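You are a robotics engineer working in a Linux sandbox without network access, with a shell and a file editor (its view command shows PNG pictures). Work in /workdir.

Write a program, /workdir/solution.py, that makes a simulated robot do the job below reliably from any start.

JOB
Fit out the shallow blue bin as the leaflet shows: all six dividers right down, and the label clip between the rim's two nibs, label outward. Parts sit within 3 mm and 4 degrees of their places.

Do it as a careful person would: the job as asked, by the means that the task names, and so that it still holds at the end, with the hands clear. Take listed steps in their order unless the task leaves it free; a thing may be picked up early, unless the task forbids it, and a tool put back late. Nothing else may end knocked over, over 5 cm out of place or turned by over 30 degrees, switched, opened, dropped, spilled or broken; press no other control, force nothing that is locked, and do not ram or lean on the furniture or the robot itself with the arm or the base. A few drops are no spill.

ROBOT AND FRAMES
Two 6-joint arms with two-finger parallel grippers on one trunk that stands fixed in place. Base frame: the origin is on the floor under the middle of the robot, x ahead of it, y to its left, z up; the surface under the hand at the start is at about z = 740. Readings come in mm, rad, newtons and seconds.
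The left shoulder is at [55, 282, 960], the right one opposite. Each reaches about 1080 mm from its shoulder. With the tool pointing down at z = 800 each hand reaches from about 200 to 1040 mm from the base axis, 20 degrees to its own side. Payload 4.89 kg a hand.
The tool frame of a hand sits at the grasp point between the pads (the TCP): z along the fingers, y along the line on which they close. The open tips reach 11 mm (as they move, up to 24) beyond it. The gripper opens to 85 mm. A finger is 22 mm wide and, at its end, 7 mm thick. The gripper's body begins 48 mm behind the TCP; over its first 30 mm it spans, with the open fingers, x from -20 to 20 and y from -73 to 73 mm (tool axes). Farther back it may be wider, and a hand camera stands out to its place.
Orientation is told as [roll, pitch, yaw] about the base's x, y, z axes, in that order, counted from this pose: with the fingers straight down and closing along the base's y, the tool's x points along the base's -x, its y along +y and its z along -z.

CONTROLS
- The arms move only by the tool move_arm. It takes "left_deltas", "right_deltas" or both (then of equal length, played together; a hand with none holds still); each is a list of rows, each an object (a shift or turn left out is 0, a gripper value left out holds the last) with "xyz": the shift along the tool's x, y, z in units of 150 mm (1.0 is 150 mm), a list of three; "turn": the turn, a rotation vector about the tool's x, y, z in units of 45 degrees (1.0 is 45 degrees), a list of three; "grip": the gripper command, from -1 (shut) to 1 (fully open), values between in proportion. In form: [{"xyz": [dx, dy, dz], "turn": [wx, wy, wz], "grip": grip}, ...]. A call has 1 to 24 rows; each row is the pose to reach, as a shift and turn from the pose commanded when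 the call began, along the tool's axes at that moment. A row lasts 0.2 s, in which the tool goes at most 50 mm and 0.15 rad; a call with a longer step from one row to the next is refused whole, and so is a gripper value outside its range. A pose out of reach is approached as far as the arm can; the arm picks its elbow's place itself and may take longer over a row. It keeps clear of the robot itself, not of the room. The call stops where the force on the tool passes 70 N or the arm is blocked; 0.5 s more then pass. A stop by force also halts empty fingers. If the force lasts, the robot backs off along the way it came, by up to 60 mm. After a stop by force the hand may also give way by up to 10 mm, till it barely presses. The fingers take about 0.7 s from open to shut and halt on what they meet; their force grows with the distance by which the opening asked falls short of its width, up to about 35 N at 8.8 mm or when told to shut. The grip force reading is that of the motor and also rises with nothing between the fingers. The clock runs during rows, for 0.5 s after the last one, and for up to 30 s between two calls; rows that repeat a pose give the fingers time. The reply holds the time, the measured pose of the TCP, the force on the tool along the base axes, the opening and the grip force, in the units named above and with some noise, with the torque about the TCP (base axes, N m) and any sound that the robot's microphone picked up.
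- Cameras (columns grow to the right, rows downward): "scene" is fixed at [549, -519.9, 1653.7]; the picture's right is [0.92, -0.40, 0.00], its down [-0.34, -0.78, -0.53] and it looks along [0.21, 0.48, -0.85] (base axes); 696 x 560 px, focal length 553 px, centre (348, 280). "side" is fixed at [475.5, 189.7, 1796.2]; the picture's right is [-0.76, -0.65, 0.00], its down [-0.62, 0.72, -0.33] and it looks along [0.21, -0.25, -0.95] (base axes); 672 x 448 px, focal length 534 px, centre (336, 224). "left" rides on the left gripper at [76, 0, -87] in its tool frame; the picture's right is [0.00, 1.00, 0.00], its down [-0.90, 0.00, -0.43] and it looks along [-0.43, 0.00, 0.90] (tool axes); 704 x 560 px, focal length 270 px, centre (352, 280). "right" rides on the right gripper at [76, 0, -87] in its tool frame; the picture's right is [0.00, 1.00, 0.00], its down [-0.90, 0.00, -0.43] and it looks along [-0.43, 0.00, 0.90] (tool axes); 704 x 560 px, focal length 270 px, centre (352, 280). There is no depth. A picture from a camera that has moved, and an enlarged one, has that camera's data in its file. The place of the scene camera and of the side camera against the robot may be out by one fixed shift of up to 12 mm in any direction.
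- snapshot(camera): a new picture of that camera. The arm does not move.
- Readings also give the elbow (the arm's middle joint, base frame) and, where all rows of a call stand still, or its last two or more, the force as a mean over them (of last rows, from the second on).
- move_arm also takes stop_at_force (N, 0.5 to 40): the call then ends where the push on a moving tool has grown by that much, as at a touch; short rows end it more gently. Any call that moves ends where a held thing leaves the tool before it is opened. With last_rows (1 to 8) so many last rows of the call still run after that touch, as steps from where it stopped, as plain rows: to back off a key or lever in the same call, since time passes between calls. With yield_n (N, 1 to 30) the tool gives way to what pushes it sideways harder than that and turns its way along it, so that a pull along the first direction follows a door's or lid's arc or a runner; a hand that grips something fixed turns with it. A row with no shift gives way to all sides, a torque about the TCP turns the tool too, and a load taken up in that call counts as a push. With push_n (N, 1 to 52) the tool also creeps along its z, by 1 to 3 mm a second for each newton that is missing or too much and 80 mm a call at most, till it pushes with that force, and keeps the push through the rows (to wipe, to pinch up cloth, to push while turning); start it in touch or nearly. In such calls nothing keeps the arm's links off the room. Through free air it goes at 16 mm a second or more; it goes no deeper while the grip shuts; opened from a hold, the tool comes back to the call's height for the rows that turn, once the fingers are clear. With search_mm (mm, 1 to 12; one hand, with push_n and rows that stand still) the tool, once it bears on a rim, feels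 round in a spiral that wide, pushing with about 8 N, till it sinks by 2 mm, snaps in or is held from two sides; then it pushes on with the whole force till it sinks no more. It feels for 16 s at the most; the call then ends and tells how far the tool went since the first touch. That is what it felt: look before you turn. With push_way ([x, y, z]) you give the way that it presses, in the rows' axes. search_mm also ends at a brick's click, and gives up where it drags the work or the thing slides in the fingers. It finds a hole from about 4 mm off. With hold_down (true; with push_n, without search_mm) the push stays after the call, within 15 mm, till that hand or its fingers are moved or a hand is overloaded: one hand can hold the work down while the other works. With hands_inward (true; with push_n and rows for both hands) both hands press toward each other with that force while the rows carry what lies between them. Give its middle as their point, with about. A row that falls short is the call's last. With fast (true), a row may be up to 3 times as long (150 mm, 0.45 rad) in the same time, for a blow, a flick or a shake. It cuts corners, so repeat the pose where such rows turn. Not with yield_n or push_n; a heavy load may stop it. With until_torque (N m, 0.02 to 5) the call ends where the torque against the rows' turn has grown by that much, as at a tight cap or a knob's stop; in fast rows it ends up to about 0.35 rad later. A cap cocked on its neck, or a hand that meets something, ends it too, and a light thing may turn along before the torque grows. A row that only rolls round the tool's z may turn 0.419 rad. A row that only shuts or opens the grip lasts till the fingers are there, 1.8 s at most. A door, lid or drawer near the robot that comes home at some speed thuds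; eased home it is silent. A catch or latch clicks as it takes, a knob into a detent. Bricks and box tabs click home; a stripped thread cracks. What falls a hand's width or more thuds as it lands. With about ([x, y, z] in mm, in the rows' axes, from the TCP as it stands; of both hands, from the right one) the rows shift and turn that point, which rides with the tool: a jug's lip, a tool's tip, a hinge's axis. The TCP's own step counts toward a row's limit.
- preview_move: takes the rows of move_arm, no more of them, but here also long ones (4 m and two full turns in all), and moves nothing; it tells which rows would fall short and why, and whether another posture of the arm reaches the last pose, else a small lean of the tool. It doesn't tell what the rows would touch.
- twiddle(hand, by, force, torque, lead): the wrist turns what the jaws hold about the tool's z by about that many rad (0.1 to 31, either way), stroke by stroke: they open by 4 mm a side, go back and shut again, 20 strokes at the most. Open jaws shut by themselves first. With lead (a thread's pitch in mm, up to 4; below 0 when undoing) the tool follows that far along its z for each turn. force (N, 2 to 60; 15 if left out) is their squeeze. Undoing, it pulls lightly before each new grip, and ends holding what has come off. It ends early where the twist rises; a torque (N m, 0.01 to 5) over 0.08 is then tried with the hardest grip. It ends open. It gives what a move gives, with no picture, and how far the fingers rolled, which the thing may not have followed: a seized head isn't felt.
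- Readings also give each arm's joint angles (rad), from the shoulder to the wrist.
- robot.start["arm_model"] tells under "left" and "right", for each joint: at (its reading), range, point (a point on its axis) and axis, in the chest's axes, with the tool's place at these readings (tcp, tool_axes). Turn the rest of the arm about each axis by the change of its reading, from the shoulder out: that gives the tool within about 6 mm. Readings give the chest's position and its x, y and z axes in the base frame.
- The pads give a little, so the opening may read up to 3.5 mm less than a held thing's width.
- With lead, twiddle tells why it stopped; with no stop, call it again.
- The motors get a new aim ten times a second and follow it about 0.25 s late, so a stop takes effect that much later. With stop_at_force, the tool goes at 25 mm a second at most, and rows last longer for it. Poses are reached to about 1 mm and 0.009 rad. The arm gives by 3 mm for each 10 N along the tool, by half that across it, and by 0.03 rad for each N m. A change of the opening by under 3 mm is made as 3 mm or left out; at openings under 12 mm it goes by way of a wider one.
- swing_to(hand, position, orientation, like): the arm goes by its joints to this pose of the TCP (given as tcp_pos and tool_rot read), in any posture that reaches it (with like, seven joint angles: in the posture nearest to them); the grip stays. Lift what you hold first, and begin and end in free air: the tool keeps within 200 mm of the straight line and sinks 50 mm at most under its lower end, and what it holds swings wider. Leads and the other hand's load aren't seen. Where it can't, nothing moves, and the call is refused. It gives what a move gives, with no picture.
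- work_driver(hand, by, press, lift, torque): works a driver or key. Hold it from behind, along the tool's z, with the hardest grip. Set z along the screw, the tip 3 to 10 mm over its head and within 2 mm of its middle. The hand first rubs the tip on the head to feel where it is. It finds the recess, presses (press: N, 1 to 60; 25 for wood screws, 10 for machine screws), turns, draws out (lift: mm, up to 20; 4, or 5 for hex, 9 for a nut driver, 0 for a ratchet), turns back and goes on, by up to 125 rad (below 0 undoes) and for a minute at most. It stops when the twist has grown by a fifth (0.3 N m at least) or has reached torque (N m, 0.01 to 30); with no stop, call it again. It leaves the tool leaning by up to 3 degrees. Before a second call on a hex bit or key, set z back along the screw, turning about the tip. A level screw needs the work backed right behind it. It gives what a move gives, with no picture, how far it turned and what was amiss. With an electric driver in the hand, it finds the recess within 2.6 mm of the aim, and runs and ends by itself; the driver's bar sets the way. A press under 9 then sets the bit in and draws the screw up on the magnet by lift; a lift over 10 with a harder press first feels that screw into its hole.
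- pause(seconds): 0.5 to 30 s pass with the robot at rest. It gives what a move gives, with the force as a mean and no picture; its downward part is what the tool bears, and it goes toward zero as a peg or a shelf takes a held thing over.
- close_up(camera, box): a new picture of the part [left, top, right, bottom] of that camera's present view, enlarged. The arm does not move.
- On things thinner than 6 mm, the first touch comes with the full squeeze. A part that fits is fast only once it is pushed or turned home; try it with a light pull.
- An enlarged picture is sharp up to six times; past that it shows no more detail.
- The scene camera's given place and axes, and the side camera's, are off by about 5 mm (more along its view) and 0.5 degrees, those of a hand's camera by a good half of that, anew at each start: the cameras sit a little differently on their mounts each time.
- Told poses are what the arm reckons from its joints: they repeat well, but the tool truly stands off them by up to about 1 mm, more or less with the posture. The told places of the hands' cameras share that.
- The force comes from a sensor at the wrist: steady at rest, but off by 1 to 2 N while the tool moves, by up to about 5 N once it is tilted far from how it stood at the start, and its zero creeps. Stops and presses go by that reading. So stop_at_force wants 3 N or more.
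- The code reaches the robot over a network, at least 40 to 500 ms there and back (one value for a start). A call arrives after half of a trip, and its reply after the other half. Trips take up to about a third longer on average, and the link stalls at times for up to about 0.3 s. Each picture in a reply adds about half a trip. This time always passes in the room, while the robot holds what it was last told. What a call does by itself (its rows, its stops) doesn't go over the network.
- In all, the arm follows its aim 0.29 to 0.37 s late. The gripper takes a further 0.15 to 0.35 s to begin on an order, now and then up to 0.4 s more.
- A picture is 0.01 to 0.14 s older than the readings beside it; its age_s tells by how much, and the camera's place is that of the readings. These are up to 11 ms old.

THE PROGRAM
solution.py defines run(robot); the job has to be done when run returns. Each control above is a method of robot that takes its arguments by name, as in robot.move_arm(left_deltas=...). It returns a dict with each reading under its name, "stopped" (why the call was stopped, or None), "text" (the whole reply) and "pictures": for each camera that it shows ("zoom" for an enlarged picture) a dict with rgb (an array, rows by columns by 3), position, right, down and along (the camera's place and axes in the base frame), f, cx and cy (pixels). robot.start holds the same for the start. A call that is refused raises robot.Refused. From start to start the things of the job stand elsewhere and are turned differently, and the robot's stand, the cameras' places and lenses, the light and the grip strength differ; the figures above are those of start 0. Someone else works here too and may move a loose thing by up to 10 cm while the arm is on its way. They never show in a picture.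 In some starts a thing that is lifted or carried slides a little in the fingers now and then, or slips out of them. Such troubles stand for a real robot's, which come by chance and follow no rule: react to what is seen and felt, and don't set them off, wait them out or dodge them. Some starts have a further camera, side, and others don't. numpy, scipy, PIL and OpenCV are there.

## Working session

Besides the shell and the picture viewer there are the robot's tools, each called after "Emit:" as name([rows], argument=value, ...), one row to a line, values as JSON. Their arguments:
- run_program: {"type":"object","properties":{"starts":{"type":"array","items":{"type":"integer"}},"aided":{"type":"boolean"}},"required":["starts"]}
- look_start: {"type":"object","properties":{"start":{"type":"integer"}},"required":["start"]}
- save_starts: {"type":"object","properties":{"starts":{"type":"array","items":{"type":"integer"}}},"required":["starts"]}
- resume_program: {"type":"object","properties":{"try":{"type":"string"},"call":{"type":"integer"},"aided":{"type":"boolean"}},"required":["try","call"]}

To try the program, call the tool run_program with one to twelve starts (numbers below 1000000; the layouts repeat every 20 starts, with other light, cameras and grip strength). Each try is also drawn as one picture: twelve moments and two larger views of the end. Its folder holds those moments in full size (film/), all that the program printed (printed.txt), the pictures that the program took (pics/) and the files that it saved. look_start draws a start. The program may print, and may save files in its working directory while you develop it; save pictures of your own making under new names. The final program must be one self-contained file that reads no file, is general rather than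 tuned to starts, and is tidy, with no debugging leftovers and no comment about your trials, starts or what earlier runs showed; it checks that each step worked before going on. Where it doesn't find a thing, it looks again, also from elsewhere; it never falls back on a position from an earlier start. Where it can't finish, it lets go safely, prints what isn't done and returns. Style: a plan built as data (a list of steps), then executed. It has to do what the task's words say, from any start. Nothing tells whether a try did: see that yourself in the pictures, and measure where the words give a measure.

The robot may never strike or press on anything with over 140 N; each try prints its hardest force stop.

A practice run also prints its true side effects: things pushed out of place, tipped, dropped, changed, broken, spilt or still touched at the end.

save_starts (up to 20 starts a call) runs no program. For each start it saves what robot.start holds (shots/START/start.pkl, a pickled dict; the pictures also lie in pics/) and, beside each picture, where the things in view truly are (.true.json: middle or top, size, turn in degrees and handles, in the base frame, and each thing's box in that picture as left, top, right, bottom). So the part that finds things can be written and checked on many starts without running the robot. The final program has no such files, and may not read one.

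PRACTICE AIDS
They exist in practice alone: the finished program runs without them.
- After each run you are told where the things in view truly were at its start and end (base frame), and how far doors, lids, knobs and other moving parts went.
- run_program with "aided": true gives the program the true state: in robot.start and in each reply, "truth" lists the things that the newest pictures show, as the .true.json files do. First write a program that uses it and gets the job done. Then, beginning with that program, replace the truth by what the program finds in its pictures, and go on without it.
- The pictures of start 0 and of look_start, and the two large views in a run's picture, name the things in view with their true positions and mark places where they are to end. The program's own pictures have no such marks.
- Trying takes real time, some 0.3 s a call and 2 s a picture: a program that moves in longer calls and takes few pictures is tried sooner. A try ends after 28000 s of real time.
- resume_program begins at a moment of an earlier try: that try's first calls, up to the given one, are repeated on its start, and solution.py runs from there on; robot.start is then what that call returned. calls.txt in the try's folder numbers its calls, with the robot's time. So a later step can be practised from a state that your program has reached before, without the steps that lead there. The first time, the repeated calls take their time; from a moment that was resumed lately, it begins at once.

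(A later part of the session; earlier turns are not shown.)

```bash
        return [Grasp(wall @ pose((RIM_HEIGHT - 6) * Z, pitch * DEG * Y) @ upright(0, 0, 10, spin) @ FINGERS_DOWN,
                      RIM_WIDTH, 30, abs(wall[1, 3]) / 500 + abs(pitch) / 100)
                for wall, spin, pitch in product(walls, (0, np.pi), (0, -20, 20))]
    if shape is CLIP:
        sides = ((Y, X), (X, Y), (X, Z), (Z, X), (Z, Y))
        return box_grasps(shape, Y, Z, (0, -9, 9), (22, 14), (20, 11), pitches + (-54, 54)) + [
            grasp for across, face in sides for grasp in box_grasps(shape, across, face, (0, -7, 7), (13, 7), (18, 10), (0, -25, 25))]
    cell = SHORT_PLACES[1] - SHORT_PLACES[0] if shape is LONG else LONG_PLACES[1] - LONG_PLACES[0]
    offsets = [k * cell / 4 for k in range(-10, 11) if abs(k * cell / 4) < shape.boxes[0, 1, 0] - 11]
    return (box_grasps(shape, Y, Z, offsets[1::2], (22, 13), (20, 11), pitches)
            + box_grasps(shape, Y, X, (0,), (22,), (20,), pitches)
            + box_grasps(shape, Z, Y, offsets, (2.2, 5, 11), (12,), rolls=range(-30, 31, 5)))
E
cat > src/f_bench.py <<'E'
# ---------------------------------------------------------------- the bench: what is where, and safe ways about it

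class Bench:
    def __init__(self, robot):
        self.robot, self.rng = robot, np.random.default_rng(0)
        self.arms = left, right = Arm(robot, "left"), Arm(robot, "right")
        left.partner, right.partner = right, left
        self.cameras = {name: Camera(picture, {"left": left, "right": right}.get(name))
                        for name, picture in robot.start["pictures"].items()}
        self.bin = self.leaflet = None
        self.bin_shift = np.eye(4)  # what the robot has done to the bin's pose, in the bin's frame
        self.racks = {}
        self.loose = []
        self.filled = []
        self.last_seen = {}  # by shape: a lost part as it was last known

    @property
    def holder(self):
        return next((arm for arm in self.arms if arm.held), None)

    def things(self, *but):
        fitted = [Thing(seat.shape, self.bin.pose @ seat.places[0]) for seat in self.filled if seat not in but]
        return [thing for thing in (self.bin, self.leaflet, *self.racks.values(), *self.loose, *fitted)
                if thing and thing not in but]

    def parts(self, shape):
        return [part for part in self.loose if part.shape is shape]

    def open_seats(self, shape):
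        return [seat for seat in SEATS if seat.shape is shape and seat not in self.filled]

    def missing(self, shape):
        return len(self.open_seats(shape)) - len(self.parts(shape))

    def forget(self, thing):
        self.loose = [part for part in self.loose if part is not thing]
        self.last_seen[thing.shape] = thing

    def nearest_arm(self, place):
        return min(self.arms, key=lambda arm: length(place - arm.base))

    def room(self, balls, *but):
        return np.min([np.full(balls.shape[:-2], 1e3)] + [thing.gap(balls) for thing in self.things(*but)], 0)

    def inside(self, points):
        """How far points lie within the stretch of table that the things stand on."""
        feet = np.concatenate([thing.balls[:, :2] for thing in self.things()]).astype(np.float32)
        corners = cv2.convexHull(feet)[:, 0]
        inward = unit(np.roll(corners, -1, 0) - corners) @ [[0, 1], [-1, 0]]
        return (points[..., :2] @ inward.T - dot(corners, inward)).min(-1)

    def workable(self, arm, tools, spare=10):
        """Whether the arm reaches the poses without its wrist swinging out sideways beyond the work."""
        joints, reached = arm.posture(tools, spare)
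        outermost = max(arm.sign * thing.centre[1] for thing in self.things() + list(self.last_seen.values()))
        return reached & (arm.sign * joints[..., 0, 1] < max(520, outermost + 30))

    def way_to(self, arm, goal, opening):
        """Stations of a clear way to a pose, or None."""
        partner = arm.partner.loaded_balls(arm.partner.pose)
        for detour, height in product(([], [arm.home]), (SAFE_HEIGHT, 190, 300)):
            stations = [arm.lifted(arm.aim, height), *detour, arm.lifted(goal, height), goal]
            path = arm.route(stations, 15)
            balls = arm.loaded_balls(np.concatenate([[arm.aim], path]), opening)
            gaps = (self.room(balls), 12), (ball_gap(balls, partner), 35)
            if arm.reaches(path, -4).all() and all(gap.min() >= min(need, gap[0] - 2, gap[-1] - 2) for gap, need in gaps):
                return stations
        return None

    def travel(self, arm, goal, opening=None):
        stations = self.way_to(arm, goal, opening)
        if not stations and goal is not arm.home:
            self.park(arm.partner)
            stations = self.way_to(arm, goal, opening)
        if not stations:
            raise Trouble(f"the {arm.side} hand has no clear way")
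        above = arm.lifted(goal)
        if arm.follow(arm.route(stations[:-1] + [above], 30 if arm.held else 45), opening, rest=2) or (
                above[2, 3] > goal[2, 3] + 0.5 and arm.feel(goal)):
            raise Trouble(f"the {arm.side} hand met something on its way")

    def park(self, arm):
        if not arm.held and length(arm.pose[:3, 3] - arm.home[:3, 3]) > 20:
            self.travel(arm, arm.home, FULLY_OPEN)

    def make_way(self, arm, goal):
        """Sends the other arm home if it is near to where this one is going."""
        if ball_gap(arm.loaded_balls(np.array([goal, arm.lifted(goal)])), arm.partner.balls(arm.partner.pose)).min() < 50:
            self.park(arm.partner)

    def view(self, name, picture):
        return View(self.cameras[name], picture, np.concatenate([arm.balls(arm.pose) for arm in self.arms]))

    def photograph(self, name, target=None, radius=None):
        if radius is None:
            return self.view(name, self.robot.snapshot(camera=name)["pictures"][name])
        return self.view(name, self.robot.close_up(camera=name, box=self.cameras[name].box_around(target, radius))["pictures"]["zoom"])

    def look(self, arm, target, azimuth, elevation=62 * DEG, distance=320, radius=None):
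        """A picture from a hand, taken from as near to that direction and distance as it has room and a clear sight."""
        options = grid(azimuth + np.arange(0, 360, 15) * DEG, np.array([32, 42, 52, 62, 72, 82]) * DEG, (1, 1.2, 1.45))
        bearings = turned(Z, options[:, 0]) @ turned(Y, -options[:, 1])
        eyes = target + bearings[:, :3, 0] * distance * options[:, 2:]
        tools = (upright(*eyes.T, options[:, 0] + np.pi) @ turned(Y, options[:, 1] - 80 * DEG) @ FINGERS_DOWN
                 @ pose(-self.cameras[arm.side].mount[:3, 3]))
        costs = length(bearings[:, :3, 0] - (turned(Z, azimuth) @ turned(Y, -elevation))[:3, 0]) + options[:, 2] / 2
        partner = arm.partner.balls(arm.partner.pose)
        sight = target + np.linspace(0.1, 1, 19)[:, None] * (eyes - target)[:, None]
        sight = np.concatenate([sight, np.zeros(sight.shape[:-1] + (1,))], -1)
        costs += (ball_gap(sight[:, 3:], partner) < 15) + (self.room(sight, *self.loose) < 4)
        possible = self.workable(arm, tools)
        for tool in tools[possible][np.argsort(costs[possible])]:
            balls = arm.balls(tool, FULLY_OPEN)
            if (headroom(balls) > SAFE_HEIGHT and self.room(balls) > 25
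                    and ball_gap(balls, arm.partner.loaded_balls(arm.partner.pose)) > 60 and self.way_to(arm, tool, FULLY_OPEN)):
                self.travel(arm, tool, FULLY_OPEN)
                return self.photograph(arm.side, target, radius)
        raise Trouble(f"the {arm.side} hand finds no place to look from")

    def survey(self, arm, target, **options):
        """Pictures of a place from three sides."""
        if length(arm.partner.pose[:2, 3] - target[:2]) < 500:
            self.park(arm.partner)
        middle = np.pi + self.rng.uniform(-0.4, 0.4)
        return [self.look(arm, target, middle + arm.sign * turn * DEG, **options) for turn in (80, 0, -80)]
E
cat > src/g_finding.py <<'E'
# ---------------------------------------------------------------- finding things

IN_PINCH = np.array([20, 0.5, 20, 0.006, 0.3, 0.003])


def find_bin(bench):
    """A first, rough place for the bin and the leaflet, from all cameras."""
    views = [bench.photograph(name) for name in bench.cameras]
    bench.bin = find_standing(BIN, views, [], 700 * X, 700, bench.rng, gate=10)
    bench.leaflet = bench.bin and find_standing(LEAFLET, views, [bench.bin], bench.bin.centre, 700, bench.rng, gate=10)
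    if not bench.leaflet:
        for arm in bench.arms:
            arm.follow(arm.route([raised(arm.home, 100) @ pose(turn=bench.rng.uniform(-0.3, 0.3, 3))], 45))
        raise Trouble("the bin and the leaflet are not both in sight")


def calibrate(bench):
    """Learns from the bin, seen from several sides, how the hands' cameras truly sit; notes where the parts seem to be."""
    for arm in bench.arms:
        bench.cameras[arm.side].correction = np.eye(4)
    surveys = [bench.survey(arm, bench.bin.centre + 55 * Z) for arm in bench.arms]
    views = sum(surveys, [])
    bench.bin = find_standing(BIN, views, [], bench.bin.centre, 200, bench.rng, gate=4) or bench.bin
    for view in views:
        lock_on(bench.bin, view, bench.rng)
    adjust({bench.bin: ON_TABLE}, views, calibrate=True)
    if min(judge(BIN, bench.bin.pose[None], [view])[1][0] for view in views) < 0.5:
        raise Trouble("the pictures of the bin do not agree")
    face_nibs(bench, views)
    bench.leaflet = find_standing(LEAFLET, views, [bench.bin], bench.leaflet.centre, 130, bench.rng, gate=2) or bench.leaflet
    low, high = bench.bin.centre - (500, 700, 4), bench.bin.centre + (400, 700, 120)
    for shape in (LONG, SHORT):
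        seen = [find_dividers(shape, bench.missing(shape), views, low, high, bench.things(), bench.rng) for views in surveys]
        if any(seen):
            bench.last_seen[shape] = Thing(shape, pose(np.median([part.centre for part in sum(seen, [])], 0)))


def face_nibs(bench, views):
    """Turns the bin's frame so that the nibs are on its -y wall."""
    hide(views, bench.things(bench.bin))
    ways = bench.bin.pose @ turned(Z, (0, np.pi))
    contrasts = np.array([nib_contrast(way, views) for way in ways])
    if not contrasts.max() > 1.5 * contrasts.min():
        raise Trouble("the nibs do not show")
    bench.bin.pose = ways[np.argmax(contrasts)]


def track_bin(bench, views):
    """Brings the bin's pose up to date, wherever it has been moved."""
    others = bench.things(bench.bin, *SEATS) + [arm.held for arm in bench.arms if arm.held]
    hide(views, others)
    seen, outline, _ = search(BIN, scatter(bench.bin.pose[None], 100, ON_TABLE / 8, bench.rng), views, ON_TABLE, bench.rng, 2)
    if outline < 0.75:
        seen = find_standing(BIN, views, others, bench.bin.centre, 200, bench.rng, gate=2)
    if not seen:
        raise Lost(bench.bin, "does not show")
    turn = np.pi * (abs(wrap(yaw_of(seen.pose) - yaw_of(bench.bin.pose))) > np.pi / 2)
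    bench.bin.pose = seen.pose @ turned(Z, turn)


def look_at_bin(bench):
    views = bench.survey(bench.nearest_arm(bench.bin.centre), bench.bin.centre + 55 * Z)
    track_bin(bench, views)
    bench.last_seen.pop(BIN, None)
    return views


def likely_spots(bench, shape):
    """Places to look for a part, the likeliest first."""
    if shape in bench.last_seen:
        yield bench.last_seen[shape].centre
    if shape is CLIP:
        for arm in bench.arms:
            bench.park(arm)
        views = [bench.photograph(name) for name in bench.cameras]
        hide(views, [bench.leaflet, Thing(LEAFLET, bench.leaflet.pose @ pose(-20 * X))])
        yield from red_spots(views, bench.bin.centre - (500, 750, 0), bench.bin.centre + (400, 750, 110))[:1]
    for shift in ((0, 300), (0, -300), (-60, 0), (-100, 500), (-100, -500), (150, 350), (150, -350), (-150, 200), (-150, -200)):
        yield bench.bin.centre + (*shift, 0)


def look_for_dividers(bench, shape, spot, views):
    low, high = spot - (280, 280, 34), spot + (280, 280, 120)
    bench.loose = [part for part in bench.loose if part.shape is not shape or length(part.centre - spot) > 160]
    bench.loose += find_dividers(shape, bench.missing(shape), views, low, high, bench.things(), bench.rng)
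    if shape not in bench.racks and bench.parts(shape):
        rack = find_standing(RACKS[shape], views, bench.things(), spot, 220, bench.rng, gate=1.5)
        bench.racks.update({shape: rack} if rack else {})


def look_for_clip(bench, spot, views):
    hide(views, bench.things())
    spots = red_spots(views, spot - (350, 350, 30), spot + (350, 350, 80))
    spots = spots[bench.leaflet.gap(np.c_[spots, np.zeros(len(spots))][:, None]) > 0]
    close_ups = []
    for elevation in (55 * DEG, 75 * DEG) if len(spots) else ():
        bench.last_seen[CLIP] = Thing(CLIP, pose(spots[0]))
        close_ups += bench.survey(bench.nearest_arm(spots[0]), spots[0], elevation=elevation, distance=240, radius=60)
        hide(close_ups, bench.things())
        closer = red_spots(close_ups, spots[0] - 70, spots[0] + 70)
        clip = len(closer) and find_clip(closer[0], close_ups, bench.rng)
        if clip:
            bench.loose.append(Thing(CLIP, at_rest(clip)))
            return


def find_parts(bench, shape, enough=None):
    """Looks, from one place after another, till so many parts of a shape are known; all of them if not told."""
    enough = len(bench.open_seats(shape)) if enough is None else enough
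    for spot in likely_spots(bench, shape):
        spot = np.r_[spot[:2], TABLE + 30]
        views = bench.survey(bench.nearest_arm(spot), spot)
        if length(spot - bench.bin.centre) < 300:
            track_bin(bench, views)
        if shape is CLIP:
            look_for_clip(bench, spot, views)
        else:
            look_for_dividers(bench, shape, spot, views)
        if len(bench.parts(shape)) >= enough:
            break
    bench.last_seen.pop(shape, None)


def take_stock(bench, needed):
    """Looks for whatever has been lost from sight; one part of the needed shape has to turn up."""
    if BIN in bench.last_seen:
        look_at_bin(bench)
    for shape in (LONG, SHORT, CLIP):
        if shape in bench.last_seen or (shape is needed and not bench.parts(shape)):
            find_parts(bench, shape, enough=int(shape is needed))
    if not bench.parts(needed):
        raise Trouble(f"no {needed.name} is to be found")


def still_there(bench, arm, part):
    view = bench.photograph(arm.side)
    view.hide_behind(bench.things(part))
    poses = scatter(part.pose[None], 150, (2, 2, 2, 0.03, 0.005, 0.005), bench.rng)
    return judge(part.shape, best_of(part.shape, poses, [view], 2, 1), [view], 2)[1][0] > 0.3


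def squared(held_at):
    """A pinched part's pose in the tool frame, with its faces flat on the pads."""
    normal = held_at[:3, 1] * np.sign(held_at[1, 1])
    flat = pose(held_at[:3, 3] * (1, 0, 1)) @ swing(normal, Y) @ pose(-held_at[:3, 3])
    return flat @ held_at


def see_held(bench, arm, views):
    """Finds how the part truly sits in the fingers."""
    part, pads = arm.held, pose((tip_reach(arm.opening) - PAD_CENTRE) * Z)
    pinched = abs(arm.held_at[1, 1]) > 0.95
    slides = [scatter(pads[None], 300, scale * np.array([4, 0.3, 2, 0 if pinched else 0.08, 0.06, 0]), bench.rng) for scale in (1, 5)]
    hide(views, bench.things())
    seen, outline, _ = search(part.shape, arm.pose @ np.concatenate(slides) @ inverse(pads) @ arm.held_at, views, LOOSE,
                              bench.rng, gate=1.2, lookalikes=False)
    if outline < 0.35:
        raise Trouble(f"the {part.shape.name} does not show well in the hand")
    arm.held_at = inverse(arm.pose) @ seen.pose
    if pinched:
        arm.held_at = squared(arm.held_at)
    part.pose = arm.pose @ arm.held_at


def see_held_over_bin(bench, arm, side_view):
    """Measures the held part and the bin in the same pictures, so that errors of the cameras cancel."""
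    views = [side_view, bench.photograph(arm.side)]
    track_bin(bench, views)
    for view in views:
        lock_on(bench.bin, view, bench.rng)
    adjust({bench.bin: ON_TABLE}, views)
    see_held(bench, arm, views)
    hide(views, bench.things(bench.bin))
    adjust({bench.bin: ON_TABLE, arm.held: IN_PINCH}, views, gates=(2, 1.5, 1, 0.7, 0.7))
    arm.hold(arm.held)
    return views
E
cat > src/h_handling.py <<'E'
# ---------------------------------------------------------------- choosing grasps

HANDOVER_COST = 2.5


def hover_height(seat):
    """How far over its seat a part is when it is at the safe height."""
    return SAFE_HEIGHT - seat.places[0, 2, 3] + seat.shape.boxes[0, 1, 2]


def seat_place(bench, arm, seat, grasp, spare=10):
    """The pose in the bin's frame in which the arm can seat a part that it holds so, or None."""
    if not grasp.from_top:
        return None
    for place in sorted(seat.places, key=lambda place: (bench.bin.pose @ place @ grasp.tool)[0, 0]):
        tools = raised(bench.bin.pose @ place @ grasp.tool, np.array([0, 12, hover_height(seat)]))
        if bench.workable(arm, tools, spare).all() and bench.room(arm.balls(tools, grasp.width + 12)).min() > 1 + spare / 10:
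            return place
    return None


def seating_grasps(bench, seat):
    """For each arm, the grasps with which it can seat the part; the best first."""
    grasps = sorted((grasp for grasp in grasps_of(seat.shape) if grasp.from_top and grasp.cost < 1.6 and abs(grasp.tool[0, 3]) < 75),
                    key=lambda grasp: grasp.cost)
    return {arm: [grasp for grasp in grasps if seat_place(bench, arm, seat, grasp) is not None] for arm in bench.arms}


def least_cost(arm, grasp, seating):
    return grasp.cost + (grasp.cost if grasp in seating[arm] else HANDOVER_COST)


def full_cost(arm, grasp, seating):
    """The cost of a grasp and of the handovers that it takes to get the part seated from there."""
    if grasp in seating[arm]:
        return 2 * grasp.cost
    onward = next((2 * other.cost for other in seating[arm.partner] if grasp.goes_with(other)), np.inf)
    return grasp.cost + HANDOVER_COST + min(onward, HANDOVER_COST + 2)


def way_up(bench, part):
    """The direction in which a part comes free best, and the room that it has that way."""
    ways = unit(np.r_[[Z], grid((-0.5, 0, 0.5), (-0.5, 0, 0.5), [1])])
    steps = pose(ways[:, None] * np.array([8, 16, 26, 40, 60])[:, None]) @ part.pose
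    rooms = np.minimum(bench.room(place_balls(steps, part.shape.balls), part, *bench.racks.values()).min(1), 2)
    return ways[np.argmax(rooms)], rooms.max()


def choose_pick(bench, seat):
    """The part, the arm and the grasp that get the seat filled most simply, or None."""
    seating, grasps, options = seating_grasps(bench, seat), grasps_of(seat.shape), []
    for part, arm in product(bench.parts(seat.shape), bench.arms):
        tools = part.pose @ np.array([grasp.tool for grasp in grasps])
        lift = SAFE_HEIGHT - headroom(part.balls)
        possible = bench.workable(arm, np.array([tools, raised(tools, lift), raised(backed(tools, APPROACH), lift / 2)])).all(0)
        extra = (2 - way_up(bench, part)[1]) / 2 + length(part.centre - bench.bin.centre) / 2000 + tools[:, 0, 0] / 20
        options += [(least_cost(arm, grasps[k], seating) + extra[k], extra[k], part, arm, grasps[k]) for k in np.nonzero(possible)[0]]
    best, best_cost = None, np.inf
    for bound, extra, part, arm, grasp in sorted(options, key=lambda option: option[0]):
        if bound >= best_cost:
            break
        hand = place_balls(part.pose, grasp.sweep)
        if headroom(hand) < 0.2 or part.gap(hand) < 2:
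            continue
        room = bench.room(np.r_[hand, arm.link_balls(part.pose @ grasp.tool)], part)
        tightness = max(0, 6 - room) / 4
        if room > 0.2 and bound + tightness < best_cost:
            cost = full_cost(arm, grasp, seating) + extra + tightness
            if cost < best_cost:
                best, best_cost = (part, arm, grasp), cost
    return best


# ---------------------------------------------------------------- picking up, handing over, putting down

def release(arm):
    arm.held = None
    arm.grip(min(FULLY_OPEN, arm.opening + 14))
    arm.move(backed(arm.aim, APPROACH), step=10)


def take_hold(arm, thing, grasp):
    """From just short of a grasp: feels its way in and shuts the fingers."""
    tool = thing.pose @ grasp.tool
    shallow = headroom(place_balls(thing.pose, grasp.sweep)) < 3
    if arm.feel(backed(tool, -(grasp.advance + 4) * shallow), force=4):
        if (inverse(tool) @ arm.pose)[2, 3] < grasp.advance - 5:
            arm.move(backed(tool, APPROACH), step=10)
            raise Lost(thing, "is not free to be gripped")
        arm.move(backed(arm.aim, max(grasp.advance - 0.5, 1)), step=5)
    arm.grip(0)
    if not -4 < arm.opening - grasp.width < 2 + grasp.width / 8 or arm.opening < 1:
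        arm.grip(max(grasp.opening, arm.opening + 8))
        arm.move(backed(tool, APPROACH), step=10)
        raise Lost(thing, "did not come between the fingers")
    arm.held, arm.held_at = thing, inverse(grasp.tool)


def pick(bench, part, arm, grasp):
    ready = backed(part.pose @ grasp.tool, APPROACH)
    bench.make_way(arm, ready)
    try:
        bench.travel(arm, ready, grasp.opening)
    except Trouble as trouble:
        raise Lost(part, f"was not reached: {trouble}") from trouble
    if not still_there(bench, arm, part):
        raise Lost(part, "is not where it was seen")
    way = way_up(bench, part)[0]
    take_hold(arm, part, grasp)
    bench.loose.remove(part)
    arm.move(pose(30 * way) @ arm.aim, step=8)


def meeting_poses(bench, giver, grasp):
    """Poses of the held part in which the other hand can take it with that grasp; the best first."""
    taker, part, given = giver.partner, giver.held, inverse(giver.held_at)
    level = swing(unit(given[:3, 2] + grasp.tool[:3, 2]), -Z)
    together = np.r_[grasp.sweep, part.shape.balls, place_balls(given, hand_balls(round(giver.opening)))]
    spots = grid(np.arange(-200, 101, 60), np.arange(-360, 361, 60), [0]) + bench.bin.centre
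    spots = spots[bench.inside(spots) > 30]
    spots[:, 2] = SAFE_HEIGHT + 3 - headroom(place_balls(level, together))
    poses = np.concatenate([[part.pose], (pose(spots)[:, None] @ turned(Z, np.arange(0, 360, 20) * DEG) @ level).reshape(-1, 4, 4)])
    for arm, tool in ((giver, given), (taker, grasp.tool)):
        poses = poses[bench.workable(arm, poses @ tool) & bench.workable(arm, poses @ backed(tool, APPROACH))]
    if not len(poses):
        return
    beside_bin = (np.abs(carry(inverse(bench.bin.pose), poses[:, :3, 3])[:, :2]) - (150, 100)).max(1)
    change = inverse(part.pose) @ poses
    effort = length(change[:, :3, 3]) / 400 + length(turn_of(change)) / 4
    for frame in poses[np.argsort(np.where(effort < 1e-3, -10, effort - np.clip(beside_bin, 0, 100) / 80))][:150]:
        arms = giver.balls(frame @ given), taker.balls(frame @ grasp.tool, grasp.opening)
        links = giver.link_balls(frame @ given), taker.link_balls(frame @ grasp.tool)
        everything = np.r_[place_balls(frame, together), links[0], links[1]]
        if (min(ball_gap(arms[0], links[1]), ball_gap(arms[1], links[0])) > 30 and bench.room(everything) > 15
                and headroom(everything) > SAFE_HEIGHT - 25):
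            yield frame


def choose_handover(bench, giver, seat):
    """The other hand's best grasp on the held part, and the part's pose for it."""
    taker, seating = giver.partner, seating_grasps(bench, seat)
    given = Grasp(inverse(giver.held_at), giver.opening, round(giver.opening + 14))
    best, best_cost = None, np.inf
    for grasp in sorted(grasps_of(seat.shape), key=lambda grasp: least_cost(taker, grasp, seating)):
        if least_cost(taker, grasp, seating) >= best_cost:
            break
        if given.goes_with(grasp) and Thing(seat.shape, np.eye(4)).gap(grasp.sweep) > 2:
            cost = full_cost(taker, grasp, seating)
            frame = next(meeting_poses(bench, giver, grasp), None) if cost < best_cost else None
            if frame is not None:
                best, best_cost = (grasp, frame), cost
    return best


def hand_over(bench, giver, seat):
    """Passes the held part to the other hand, in a grasp that is nearer to seating it."""
    taker, part = giver.partner, giver.held
    for seen in (False, True, True):
        choice = choose_handover(bench, giver, seat)
        if not choice:
            break
        grasp, frame = choice
        if seen and np.allclose(frame, part.pose):
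            bench.travel(taker, backed(part.pose @ grasp.tool, APPROACH), grasp.opening)
            see_held(bench, giver, views + [bench.photograph(taker.side)])
            if taker.feel(part.pose @ grasp.tool, force=4):
                taker.move(backed(taker.aim, APPROACH), step=10)
                raise Trouble("the hands met in the handover")
            giver.held = None
            taker.grip(0)
            release(giver)
            if taker.opening < 1:
                raise Lost(part, "fell in the handover")
            taker.held, taker.held_at = part, inverse(grasp.tool)
            return
        bench.park(taker)
        bench.travel(giver, frame @ inverse(giver.held_at))
        azimuth = heading_of(giver.pose[:3, 2] - (frame @ grasp.tool)[:3, 2])
        radius = length(part.shape.boxes[0, 1]) + 35
        views = [bench.look(taker, part.centre, azimuth + turn, 45 * DEG, 280, radius) for turn in (-0.9, 0.9)]
        views.append(bench.photograph(giver.side))
        see_held(bench, giver, views)
    put_down(bench, giver)
    raise Lost(part, "could not be handed over")


def put_down(bench, arm):
    """Sets the held part down where the table is free."""
    shifts = grid(np.arange(-300, 301, 30), np.arange(-450, 451, 30), [0])
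    low = raised(arm.aim, -headroom(arm.loaded_balls(arm.aim)))
    tools = pose(shifts) @ low
    merit = (np.minimum(bench.room(arm.loaded_balls(raised(tools, 3))), 50) - length(shifts) / 30
             + np.minimum(bench.inside((tools @ arm.held_at)[:, :3, 3]), 0) * 2)
    merit -= 1e3 * ~(bench.workable(arm, tools) & bench.workable(arm, raised(tools, SAFE_HEIGHT)))
    goal = tools[np.argmax(merit)]
    bench.make_way(arm, goal)
    bench.travel(arm, arm.lifted(goal))
    arm.feel(raised(goal, -3), force=4)
    release(arm)


# ---------------------------------------------------------------- sliding the bin

def slide_bin(bench, goals):
    """Slides the bin by its rim to the first of the poses that it has a clear way to; tells whether there was one."""
    shell = Shape.balls.__get__(BIN)
    shell = shell[(np.abs(shell[:, :2]) > (146, 96)).any(1)]
    for goal in goals:
        path = np.concatenate([[bench.bin.pose], straight(bench.bin.pose, goal, 12)])
        rooms = bench.room(place_balls(path, shell), bench.bin, *SEATS)
        if rooms.min() < min(6, rooms[0] - 0.5) or rooms[-1] < 6:
            continue
        for grasp, arm in product(sorted(grasps_of(BIN), key=lambda grasp: grasp.cost), bench.arms):
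            tools = path @ grasp.tool
            if (bench.workable(arm, np.r_[tools, backed(tools, APPROACH + 10)]).all()
                    and bench.room(place_balls(path, grasp.sweep), bench.bin, *SEATS).min() > 6):
                bench.make_way(arm, tools[0])
                bench.make_way(arm, tools[-1])
                bench.travel(arm, backed(tools[0], APPROACH), grasp.opening)
                if not still_there(bench, arm, bench.bin):
                    raise Lost(bench.bin, "is not where it was seen")
                take_hold(arm, bench.bin, grasp)
                try:
                    arm.follow(straight(path[0], goal, 6) @ inverse(path[0]) @ arm.aim, stop_at_force=20)
                finally:
                    bench.bin_shift = bench.bin_shift @ inverse(path[0]) @ bench.bin.pose
                    bench.bin.pose = upright(*bench.bin.centre[:2], TABLE, yaw_of(bench.bin.pose))
                    release(arm)
                look_at_bin(bench)
                return True
    return False


def bring_bin_within_reach(bench, seat):
    """Slides the bin if that is simpler than filling the open seats of this kind where it stands."""
    fetcher = bench.nearest_arm(np.mean([part.centre for part in bench.parts(seat.shape)], 0))
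    grasps = [grasp for grasp in grasps_of(seat.shape) if grasp.from_top and abs(grasp.tool[0, 3]) < 9 and grasp.cost < 0.45]
    changes = grid(np.arange(-135, 61, 15), np.arange(-90, 91, 15), np.arange(-48, 49, 12) * DEG)
    goals = pose(changes * (1, 1, 0)) @ bench.bin.pose @ turned(Z, changes[:, 2])
    costs = length(changes[:, :2]) / 80 + np.abs(changes[:, 2]) + 1.5 * changes.any(1)
    costs += out_of_place(bench.bin_shift @ inverse(bench.bin.pose) @ goals)
    costs += 1e3 * (bench.inside(carry(goals, np.array(rectangle(150, 100, 0)))).min(1) < -45)
    for each in bench.open_seats(seat.shape):
        tools = goals[:, None] @ each.places[0] @ np.array([grasp.tool for grasp in grasps])
        costs += np.min([np.where(arm.reaches(tools, 16) & arm.reaches(raised(tools, hover_height(each)), 16),
                                  [2 * grasp.cost + (arm is not fetcher) * (HANDOVER_COST + 1) for grasp in grasps], 20).min(1)
                         for arm in bench.arms], 0)
    better = costs < costs[~changes.any(1)]
    slide_bin(bench, goals[better][np.argsort(costs[better])])


def out_of_place(shift):
    return (length(shift[..., :2, 3]) > 42) | (np.abs(yaw_of(shift)) > 26 * DEG)


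def put_bin_back(bench):
    if BIN in bench.last_seen:
        look_at_bin(bench)
    if out_of_place(bench.bin_shift):
        changes = grid(np.arange(-24, 25, 12), np.arange(-24, 25, 12), np.arange(-20, 21, 10) * DEG)
        changes = changes[np.argsort(length(changes * (1, 1, 100)))]
        if not slide_bin(bench, bench.bin.pose @ inverse(bench.bin_shift) @ upright(*changes[:, :2].T, 0, changes[:, 2])):
            raise Trouble("the bin has no clear way back")


# ---------------------------------------------------------------- seating a part

def miss_of(part, frame):
    """How far the part's corners are, at most, from where they would be in a pose: along its x, y and z."""
    corners = grid(*part.shape.boxes[0].T)
    return np.abs(carry(inverse(frame) @ part.pose, corners) - corners).max(0)


def insert(bench, arm, seat, place):
    """Lines the held part up over its seat by sight, lowers it by feel, pushes it home and lets go."""
    part, watcher = arm.held, arm.partner

    def tool_at(height):
        return raised(bench.bin.pose @ place @ inverse(arm.held_at), height)

    def middle():
        return (bench.bin.centre + (bench.bin.pose @ place)[:3, 3]) / 2 + 65 * Z

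    high = hover_height(seat)
    low = high - (SAFE_HEIGHT - RIM_HEIGHT) + 9
    bench.make_way(arm, tool_at(high))
    bench.travel(arm, tool_at(high))
    sides = yaw_of(part.pose) + np.array([-125, -55, 55, 125]) * DEG + bench.rng.uniform(-0.2, 0.2)
    azimuth = sides[np.argmax(np.cos(sides - heading_of(watcher.base - part.centre) + watcher.sign * 0.6))]
    side_view = bench.look(watcher, middle(), azimuth, 42 * DEG, 340, radius=170)
    for height in (high, low, low, low):
        views = see_held_over_bin(bench, arm, side_view)
        if part.shape is CLIP and label_lead(part, views) < -0.5:
            arm.held_at = arm.held_at @ turned(Z, np.pi)
            raise Trouble("the label faces the wrong way")
        if seat_place(bench, arm, seat, Grasp(inverse(arm.held_at), arm.opening, 0), spare=0) is None:
            raise Trouble(f"the {part.shape.name} cannot be seated as it is held")
        miss = miss_of(part, raised(bench.bin.pose @ place, height)).max()
        if miss > 15:
            bench.travel(arm, tool_at(high))
        arm.settle(tool_at(low))
        if miss < 3:
            break
        side_view = bench.photograph(watcher.side, middle(), 170)
    arm.feel(tool_at(-3), force=7)
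    if arm.pose[2, 3] - tool_at(0)[2, 3] < high - (SAFE_HEIGHT - RIM_HEIGHT) - 15:
        arm.follow([arm.aim] * 8, push_n=seat.push, push_way=(-arm.aim[2, :3]).tolist())
        see_held_over_bin(bench, arm, bench.photograph(watcher.side, middle(), 170))
        if (miss_of(part, bench.bin.pose @ place) < (3, 2.5, 2.5)).all():
            bench.filled.append(seat)
            release(arm)
            return
    arm.move(raised(arm.aim, tool_at(low)[2, 3] - arm.aim[2, 3]), step=5)
    raise Trouble(f"the {part.shape.name} did not go down into its place")


def fit(bench, seat):
    """Gets a part into its seat from wherever it is."""
    if not bench.holder:
        take_stock(bench, seat.shape)
        bring_bin_within_reach(bench, seat)
        choice = choose_pick(bench, seat)
        if not choice:
            raise Lost(bench.parts(seat.shape)[0], "lies where no hand can grip it")
        pick(bench, *choice)
    for _ in range(4):
        arm = bench.holder
        place = seat_place(bench, arm, seat, Grasp(inverse(arm.held_at), arm.opening, 0), spare=2)
        if place is not None:
            return insert(bench, arm, seat, place)
        hand_over(bench, arm, seat)
    raise Trouble(f"no hand got a grip with which to seat the {seat.shape.name}")
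E
cat > src/i_plan.py <<'E'
# ---------------------------------------------------------------- the plan

def check_bin(bench):
    """Looks whether every part sits in its place."""
    views = look_at_bin(bench)
    for view in views:
        lock_on(bench.bin, view, bench.rng)
    adjust({bench.bin: ON_TABLE}, views)
    for seat in SEATS:
        hide(views, bench.things(seat))
        place = bench.bin.pose @ seat.places[0]
        part, outline, _ = search(seat.shape, scatter(place[None], 60, LOOSE / 15, bench.rng), views, LOOSE, bench.rng, lookalikes=False)
        print(seat.name, miss_of(part, place).round(1), round(outline, 2), judge(seat.shape, place[None], views, 1.5)[1].round(2))


def clear_hands(bench):
    for arm in bench.arms:
        if arm.held:
            put_down(bench, arm)
    for arm in sorted(bench.arms, key=lambda arm: length(arm.pose[:3, 3] - arm.home[:3, 3])):
        bench.park(arm)


@dataclass
class Step:
    aim: str
    action: object
    arguments: tuple = ()
    attempts: int = 3


PLAN = [
    Step("find the bin", find_bin, attempts=4),
    Step("measure the bin and find its nibs", calibrate, attempts=4),
    *(Step(f"find every {shape.name}", find_parts, (shape,)) for shape in (SHORT, LONG, CLIP)),
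    *(Step(f"fit {seat.name}", fit, (seat,), attempts=12) for seat in SEATS),
    Step("put the bin back where it stood", put_bin_back),
    Step("check the fitted bin", check_bin),
]
LAST_STEP = Step("take the hands clear", clear_hands)


def carry_out(bench, step):
    """Tells whether the step worked within its attempts."""
    for _ in range(step.attempts):
        try:
            step.action(bench, *step.arguments)
            return True
        except (Trouble, bench.robot.Refused) as trouble:
            print(f"{step.aim}: {trouble}")
            if isinstance(trouble, Lost):
                bench.forget(trouble.thing)
    return False


def run(robot):
    bench, to_do = Bench(robot), list(PLAN)
    while to_do and carry_out(bench, to_do[0]):
        to_do.pop(0)
    if not carry_out(bench, LAST_STEP):
        to_do.append(LAST_STEP)
    print("Not done: " + "; ".join(step.aim for step in to_do) if to_do else "The bin is fitted out.")
E
python - <<'E'
s=open('/workdir/src/d_vision.py').read()
s=s.replace('def search(shape, guesses, views, freedom, rng, gate=0.8):','def search(shape, guesses, views, freedom, rng, gate=0.8, lookalikes=True):')
s=s.replace('''    poses = refine(shape, best_of(shape, guesses''','''    variants = shape.lookalikes if lookalikes else np.eye(4)[None]
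    poses = refine(shape, best_of(shape, guesses''').replace('@ shape.lookalikes','@ variants')
open('/workdir/src/d_vision.py','w').write(s)
s=open('/workdir/src/h_handling.py').read()
s=s.replace('''    shell = Shape.balls.__get__(BIN)
    shell = shell[(np.abs(shell[:, :2])''','''    shell = BIN.balls[(np.abs(BIN.balls[:, :2])''')
open('/workdir/src/h_handling.py','w').write(s)
E
cat > dev/hooks.py <<'E'
# ---- development hooks (not part of the final program)
import pickle as _pk, time as _tm, traceback as _tb, resource as _rs, builtins as _bi
np.set_printoptions(precision=1, suppress=True, linewidth=220)
cv2.setNumThreads(1)
_S = dict(n=0, t=0, depth=0, log=None, bench=None)
def _log(*a):
    _bi.print('%3d' % _S['n'], ' ' * _S['depth'] + ' '.join(str(x) for x in a), file=_S['log'], flush=True)
def print(*a): _log('##', *a)
def _d(x):
    if isinstance(x, Thing): return x.shape.name.split()[0] + _d(x.pose)
    if isinstance(x, Grasp): return f'G({x.tool[:3,3]} z{x.tool[:3,2].round(2).tolist()} w{x.width:.0f} o{x.opening} c{x.cost:.2f})'
    if isinstance(x, np.ndarray) and x.shape == (4, 4): return f'{x[:3,3]} y{yaw_of(x)/DEG:.1f} t{np.arccos(np.clip(x[2,2],-1,1))/DEG:.1f}'
    if isinstance(x, np.ndarray): return str(x) if x.size < 7 else f'<{len(x)}>'
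    if isinstance(x, (list, tuple)): return '(' + ', '.join(filter(None, map(_d, x))) + ')'
    if isinstance(x, Arm): return x.side
    if isinstance(x, (Shape, Seat)): return x.name
    if isinstance(x, (float, np.floating)): return '%.2f' % x
    if isinstance(x, (int, str, bool, np.bool_, type(None))): return str(x)
    return ''
def _wrap(name, before=None, after=None):
    f = globals()[name]
    def g(*a, **k):
        if before: _log(name, before(*a))
        _S['depth'] += 1
        try: r = f(*a, **k)
        finally: _S['depth'] -= 1
        if after: _log(name, '->', after(r, *a))
        return r
    globals()[name] = g
def _inhand(arm): return f'in hand {arm.held_at[:3,3]} pitch {np.arcsin(arm.held_at[2,0])/DEG:.1f} yaw {np.arcsin(arm.held_at[1,0])/DEG:.2f} roll {np.arcsin(arm.held_at[1,2])/DEG:.1f}'
for _n in ('fit', 'find_parts', 'pick', 'hand_over', 'put_down', 'insert', 'calibrate', 'check_bin', 'release', 'nudge'):
    if _n in globals(): _wrap(_n, lambda *a: _d(a))
_search = search
def search(*a, **k):
    r = _search(*a, **k); _S['last'] = r; _S.setdefault('q', []).append('%.2f/%.2f' % r[1:]); return r
def _q():
    q = _S.get('q', []); _S['q'] = []; return ' '.join(q)
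for _n in ('find_dividers', 'find_standing', 'find_clip', 'choose_handover'): _wrap(_n, None, lambda r, *a: _d(r) + ' ' + _q())
_wrap('still_there', None, lambda r, *a: _d(r))
_wrap('slide_bin', None, lambda r, b, g: f'{r} of {len(g)} shift {_d(b.bin_shift)}')
_wrap('take_hold', None, lambda r, arm, t, g: f'opening {arm.opening} off {(inverse(t.pose @ g.tool) @ arm.pose)[:3,3]} F {arm.force}')
_wrap('see_held', None, lambda r, b, arm, v: _inhand(arm) + ' ' + _q())
_wrap('see_held_over_bin', None, lambda r, b, arm, v: _inhand(arm) + f' rel {_d(inverse(b.bin.pose) @ arm.held.pose)} bin {_d(b.bin.pose)} wob {np.array([length(x.wobble[:3,3]) for x in r])}')
_wrap('face_nibs', None, lambda r, b, v: _d(b.bin) + str([b.cameras[k].correction[:3, 3] for k in ('left', 'right')]) + f' wob {np.array([length(x.wobble[:3,3]) for x in v])}')
class _Spy:
    def __init__(s, robot, rec): s.r, s.rec, s.start, s.Refused = robot, rec, robot.start, robot.Refused
    def __getattr__(s, name):
        def call(**k):
            try: r = getattr(s.r, name)(**k)
            except s.Refused as e:
                _log('REFUSED', name, e)
                if s.rec: _pk.dump((name, k, str(e)), s.rec)
                raise
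            _S['n'] += 1
            if s.rec:
                q = dict(r); q['pictures'] = {c: {a: b for a, b in p.items() if a != 'rgb'} for c, p in r.get('pictures', {}).items()}
                _pk.dump((name, k, q), s.rec); s.rec.flush()
            if name == 'move_arm':
                side = 'left' if 'left_deltas' in k else 'right'
                odd = [l for l in r['text'].split('\n') if any(w in l for w in ('short', 'sound', 'clear', 'reach'))]
                if r['stopped'] or 'push_n' in k or odd: _log('>', side, np.array(r[side + '_tcp_pos']), 'F', np.array(r[side + '_wrist_force']), 'push' * ('push_n' in k), str(r['stopped'] or '')[:90], *[o[:140] for o in odd])
            return r
        return call
_run, _Bench = run, Bench
def Bench(robot):
    _S['bench'] = _Bench(robot); return _S['bench']
def run(robot, replay=False):
    _S['log'] = None if replay else open('log.txt', 'w'); rec = None if replay else open('rec.pkl', 'wb')
    if rec: _pk.dump(robot.start, rec)
    try: _run(_Spy(robot, rec))
    except Exception:
        if replay: raise
        _log('CRASH', _tb.format_exc())
    _log('cpu %.0f s, %.0f MB' % (_tm.process_time(), _rs.getrusage(0).ru_maxrss / 1024))
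E
cat > dev/build.py <<'E'
import glob,sys
parts=[open(f).read().strip('\n') for f in sorted(glob.glob('/workdir/src/*.py'))]
if 'final' not in sys.argv: parts.append(open('/workdir/dev/hooks.py').read().strip('\n'))
for a in sys.argv[1:]:
    if a.endswith('.py'): parts.append(open(a).read())
open('/workdir/solution.py','w').write('\n\n\n'.join(parts)+'\n')
E
python dev/build.py && python - <<'E'
import time;t=time.time()
exec(open('/workdir/solution.py').read())
for s in(BIN,CLIP,LONG,SHORT): _bi.print(len(grasps_of(s)),min(g.cost for g in grasps_of(s)),sum(g.from_top and g.cost<1.6 and abs(g.tool[0,3])<75 for g in grasps_of(s)),_d(min(grasps_of(s),key=lambda g:g.cost)),time.time()-t)
E
python -m pyflakes solution.py 2>&1 | head
```

```text
36 0.0 24 G([-146.    0.   76.] z[0.0, 0.0, -1.0] w8 o30 c0.00) 0.3368494510650635
1248 0.01980107453341573 256 G([ 0.   0.  18.7] z[0.0, 0.0, -1.0] w17 o37 c0.02) 0.4247403144836426
4296 0.01980107453341573 344 G([ 0.   0.  32.2] z[0.0, 0.0, -1.0] w3 o23 c0.02) 0.6967618465423584
2472 0.01980107453341573 336 G([ 0.   0.  32.2] z[0.0, 0.0, -1.0] w3 o23 c0.02) 0.8512547016143799
python3.13: No module named pyflakes
```

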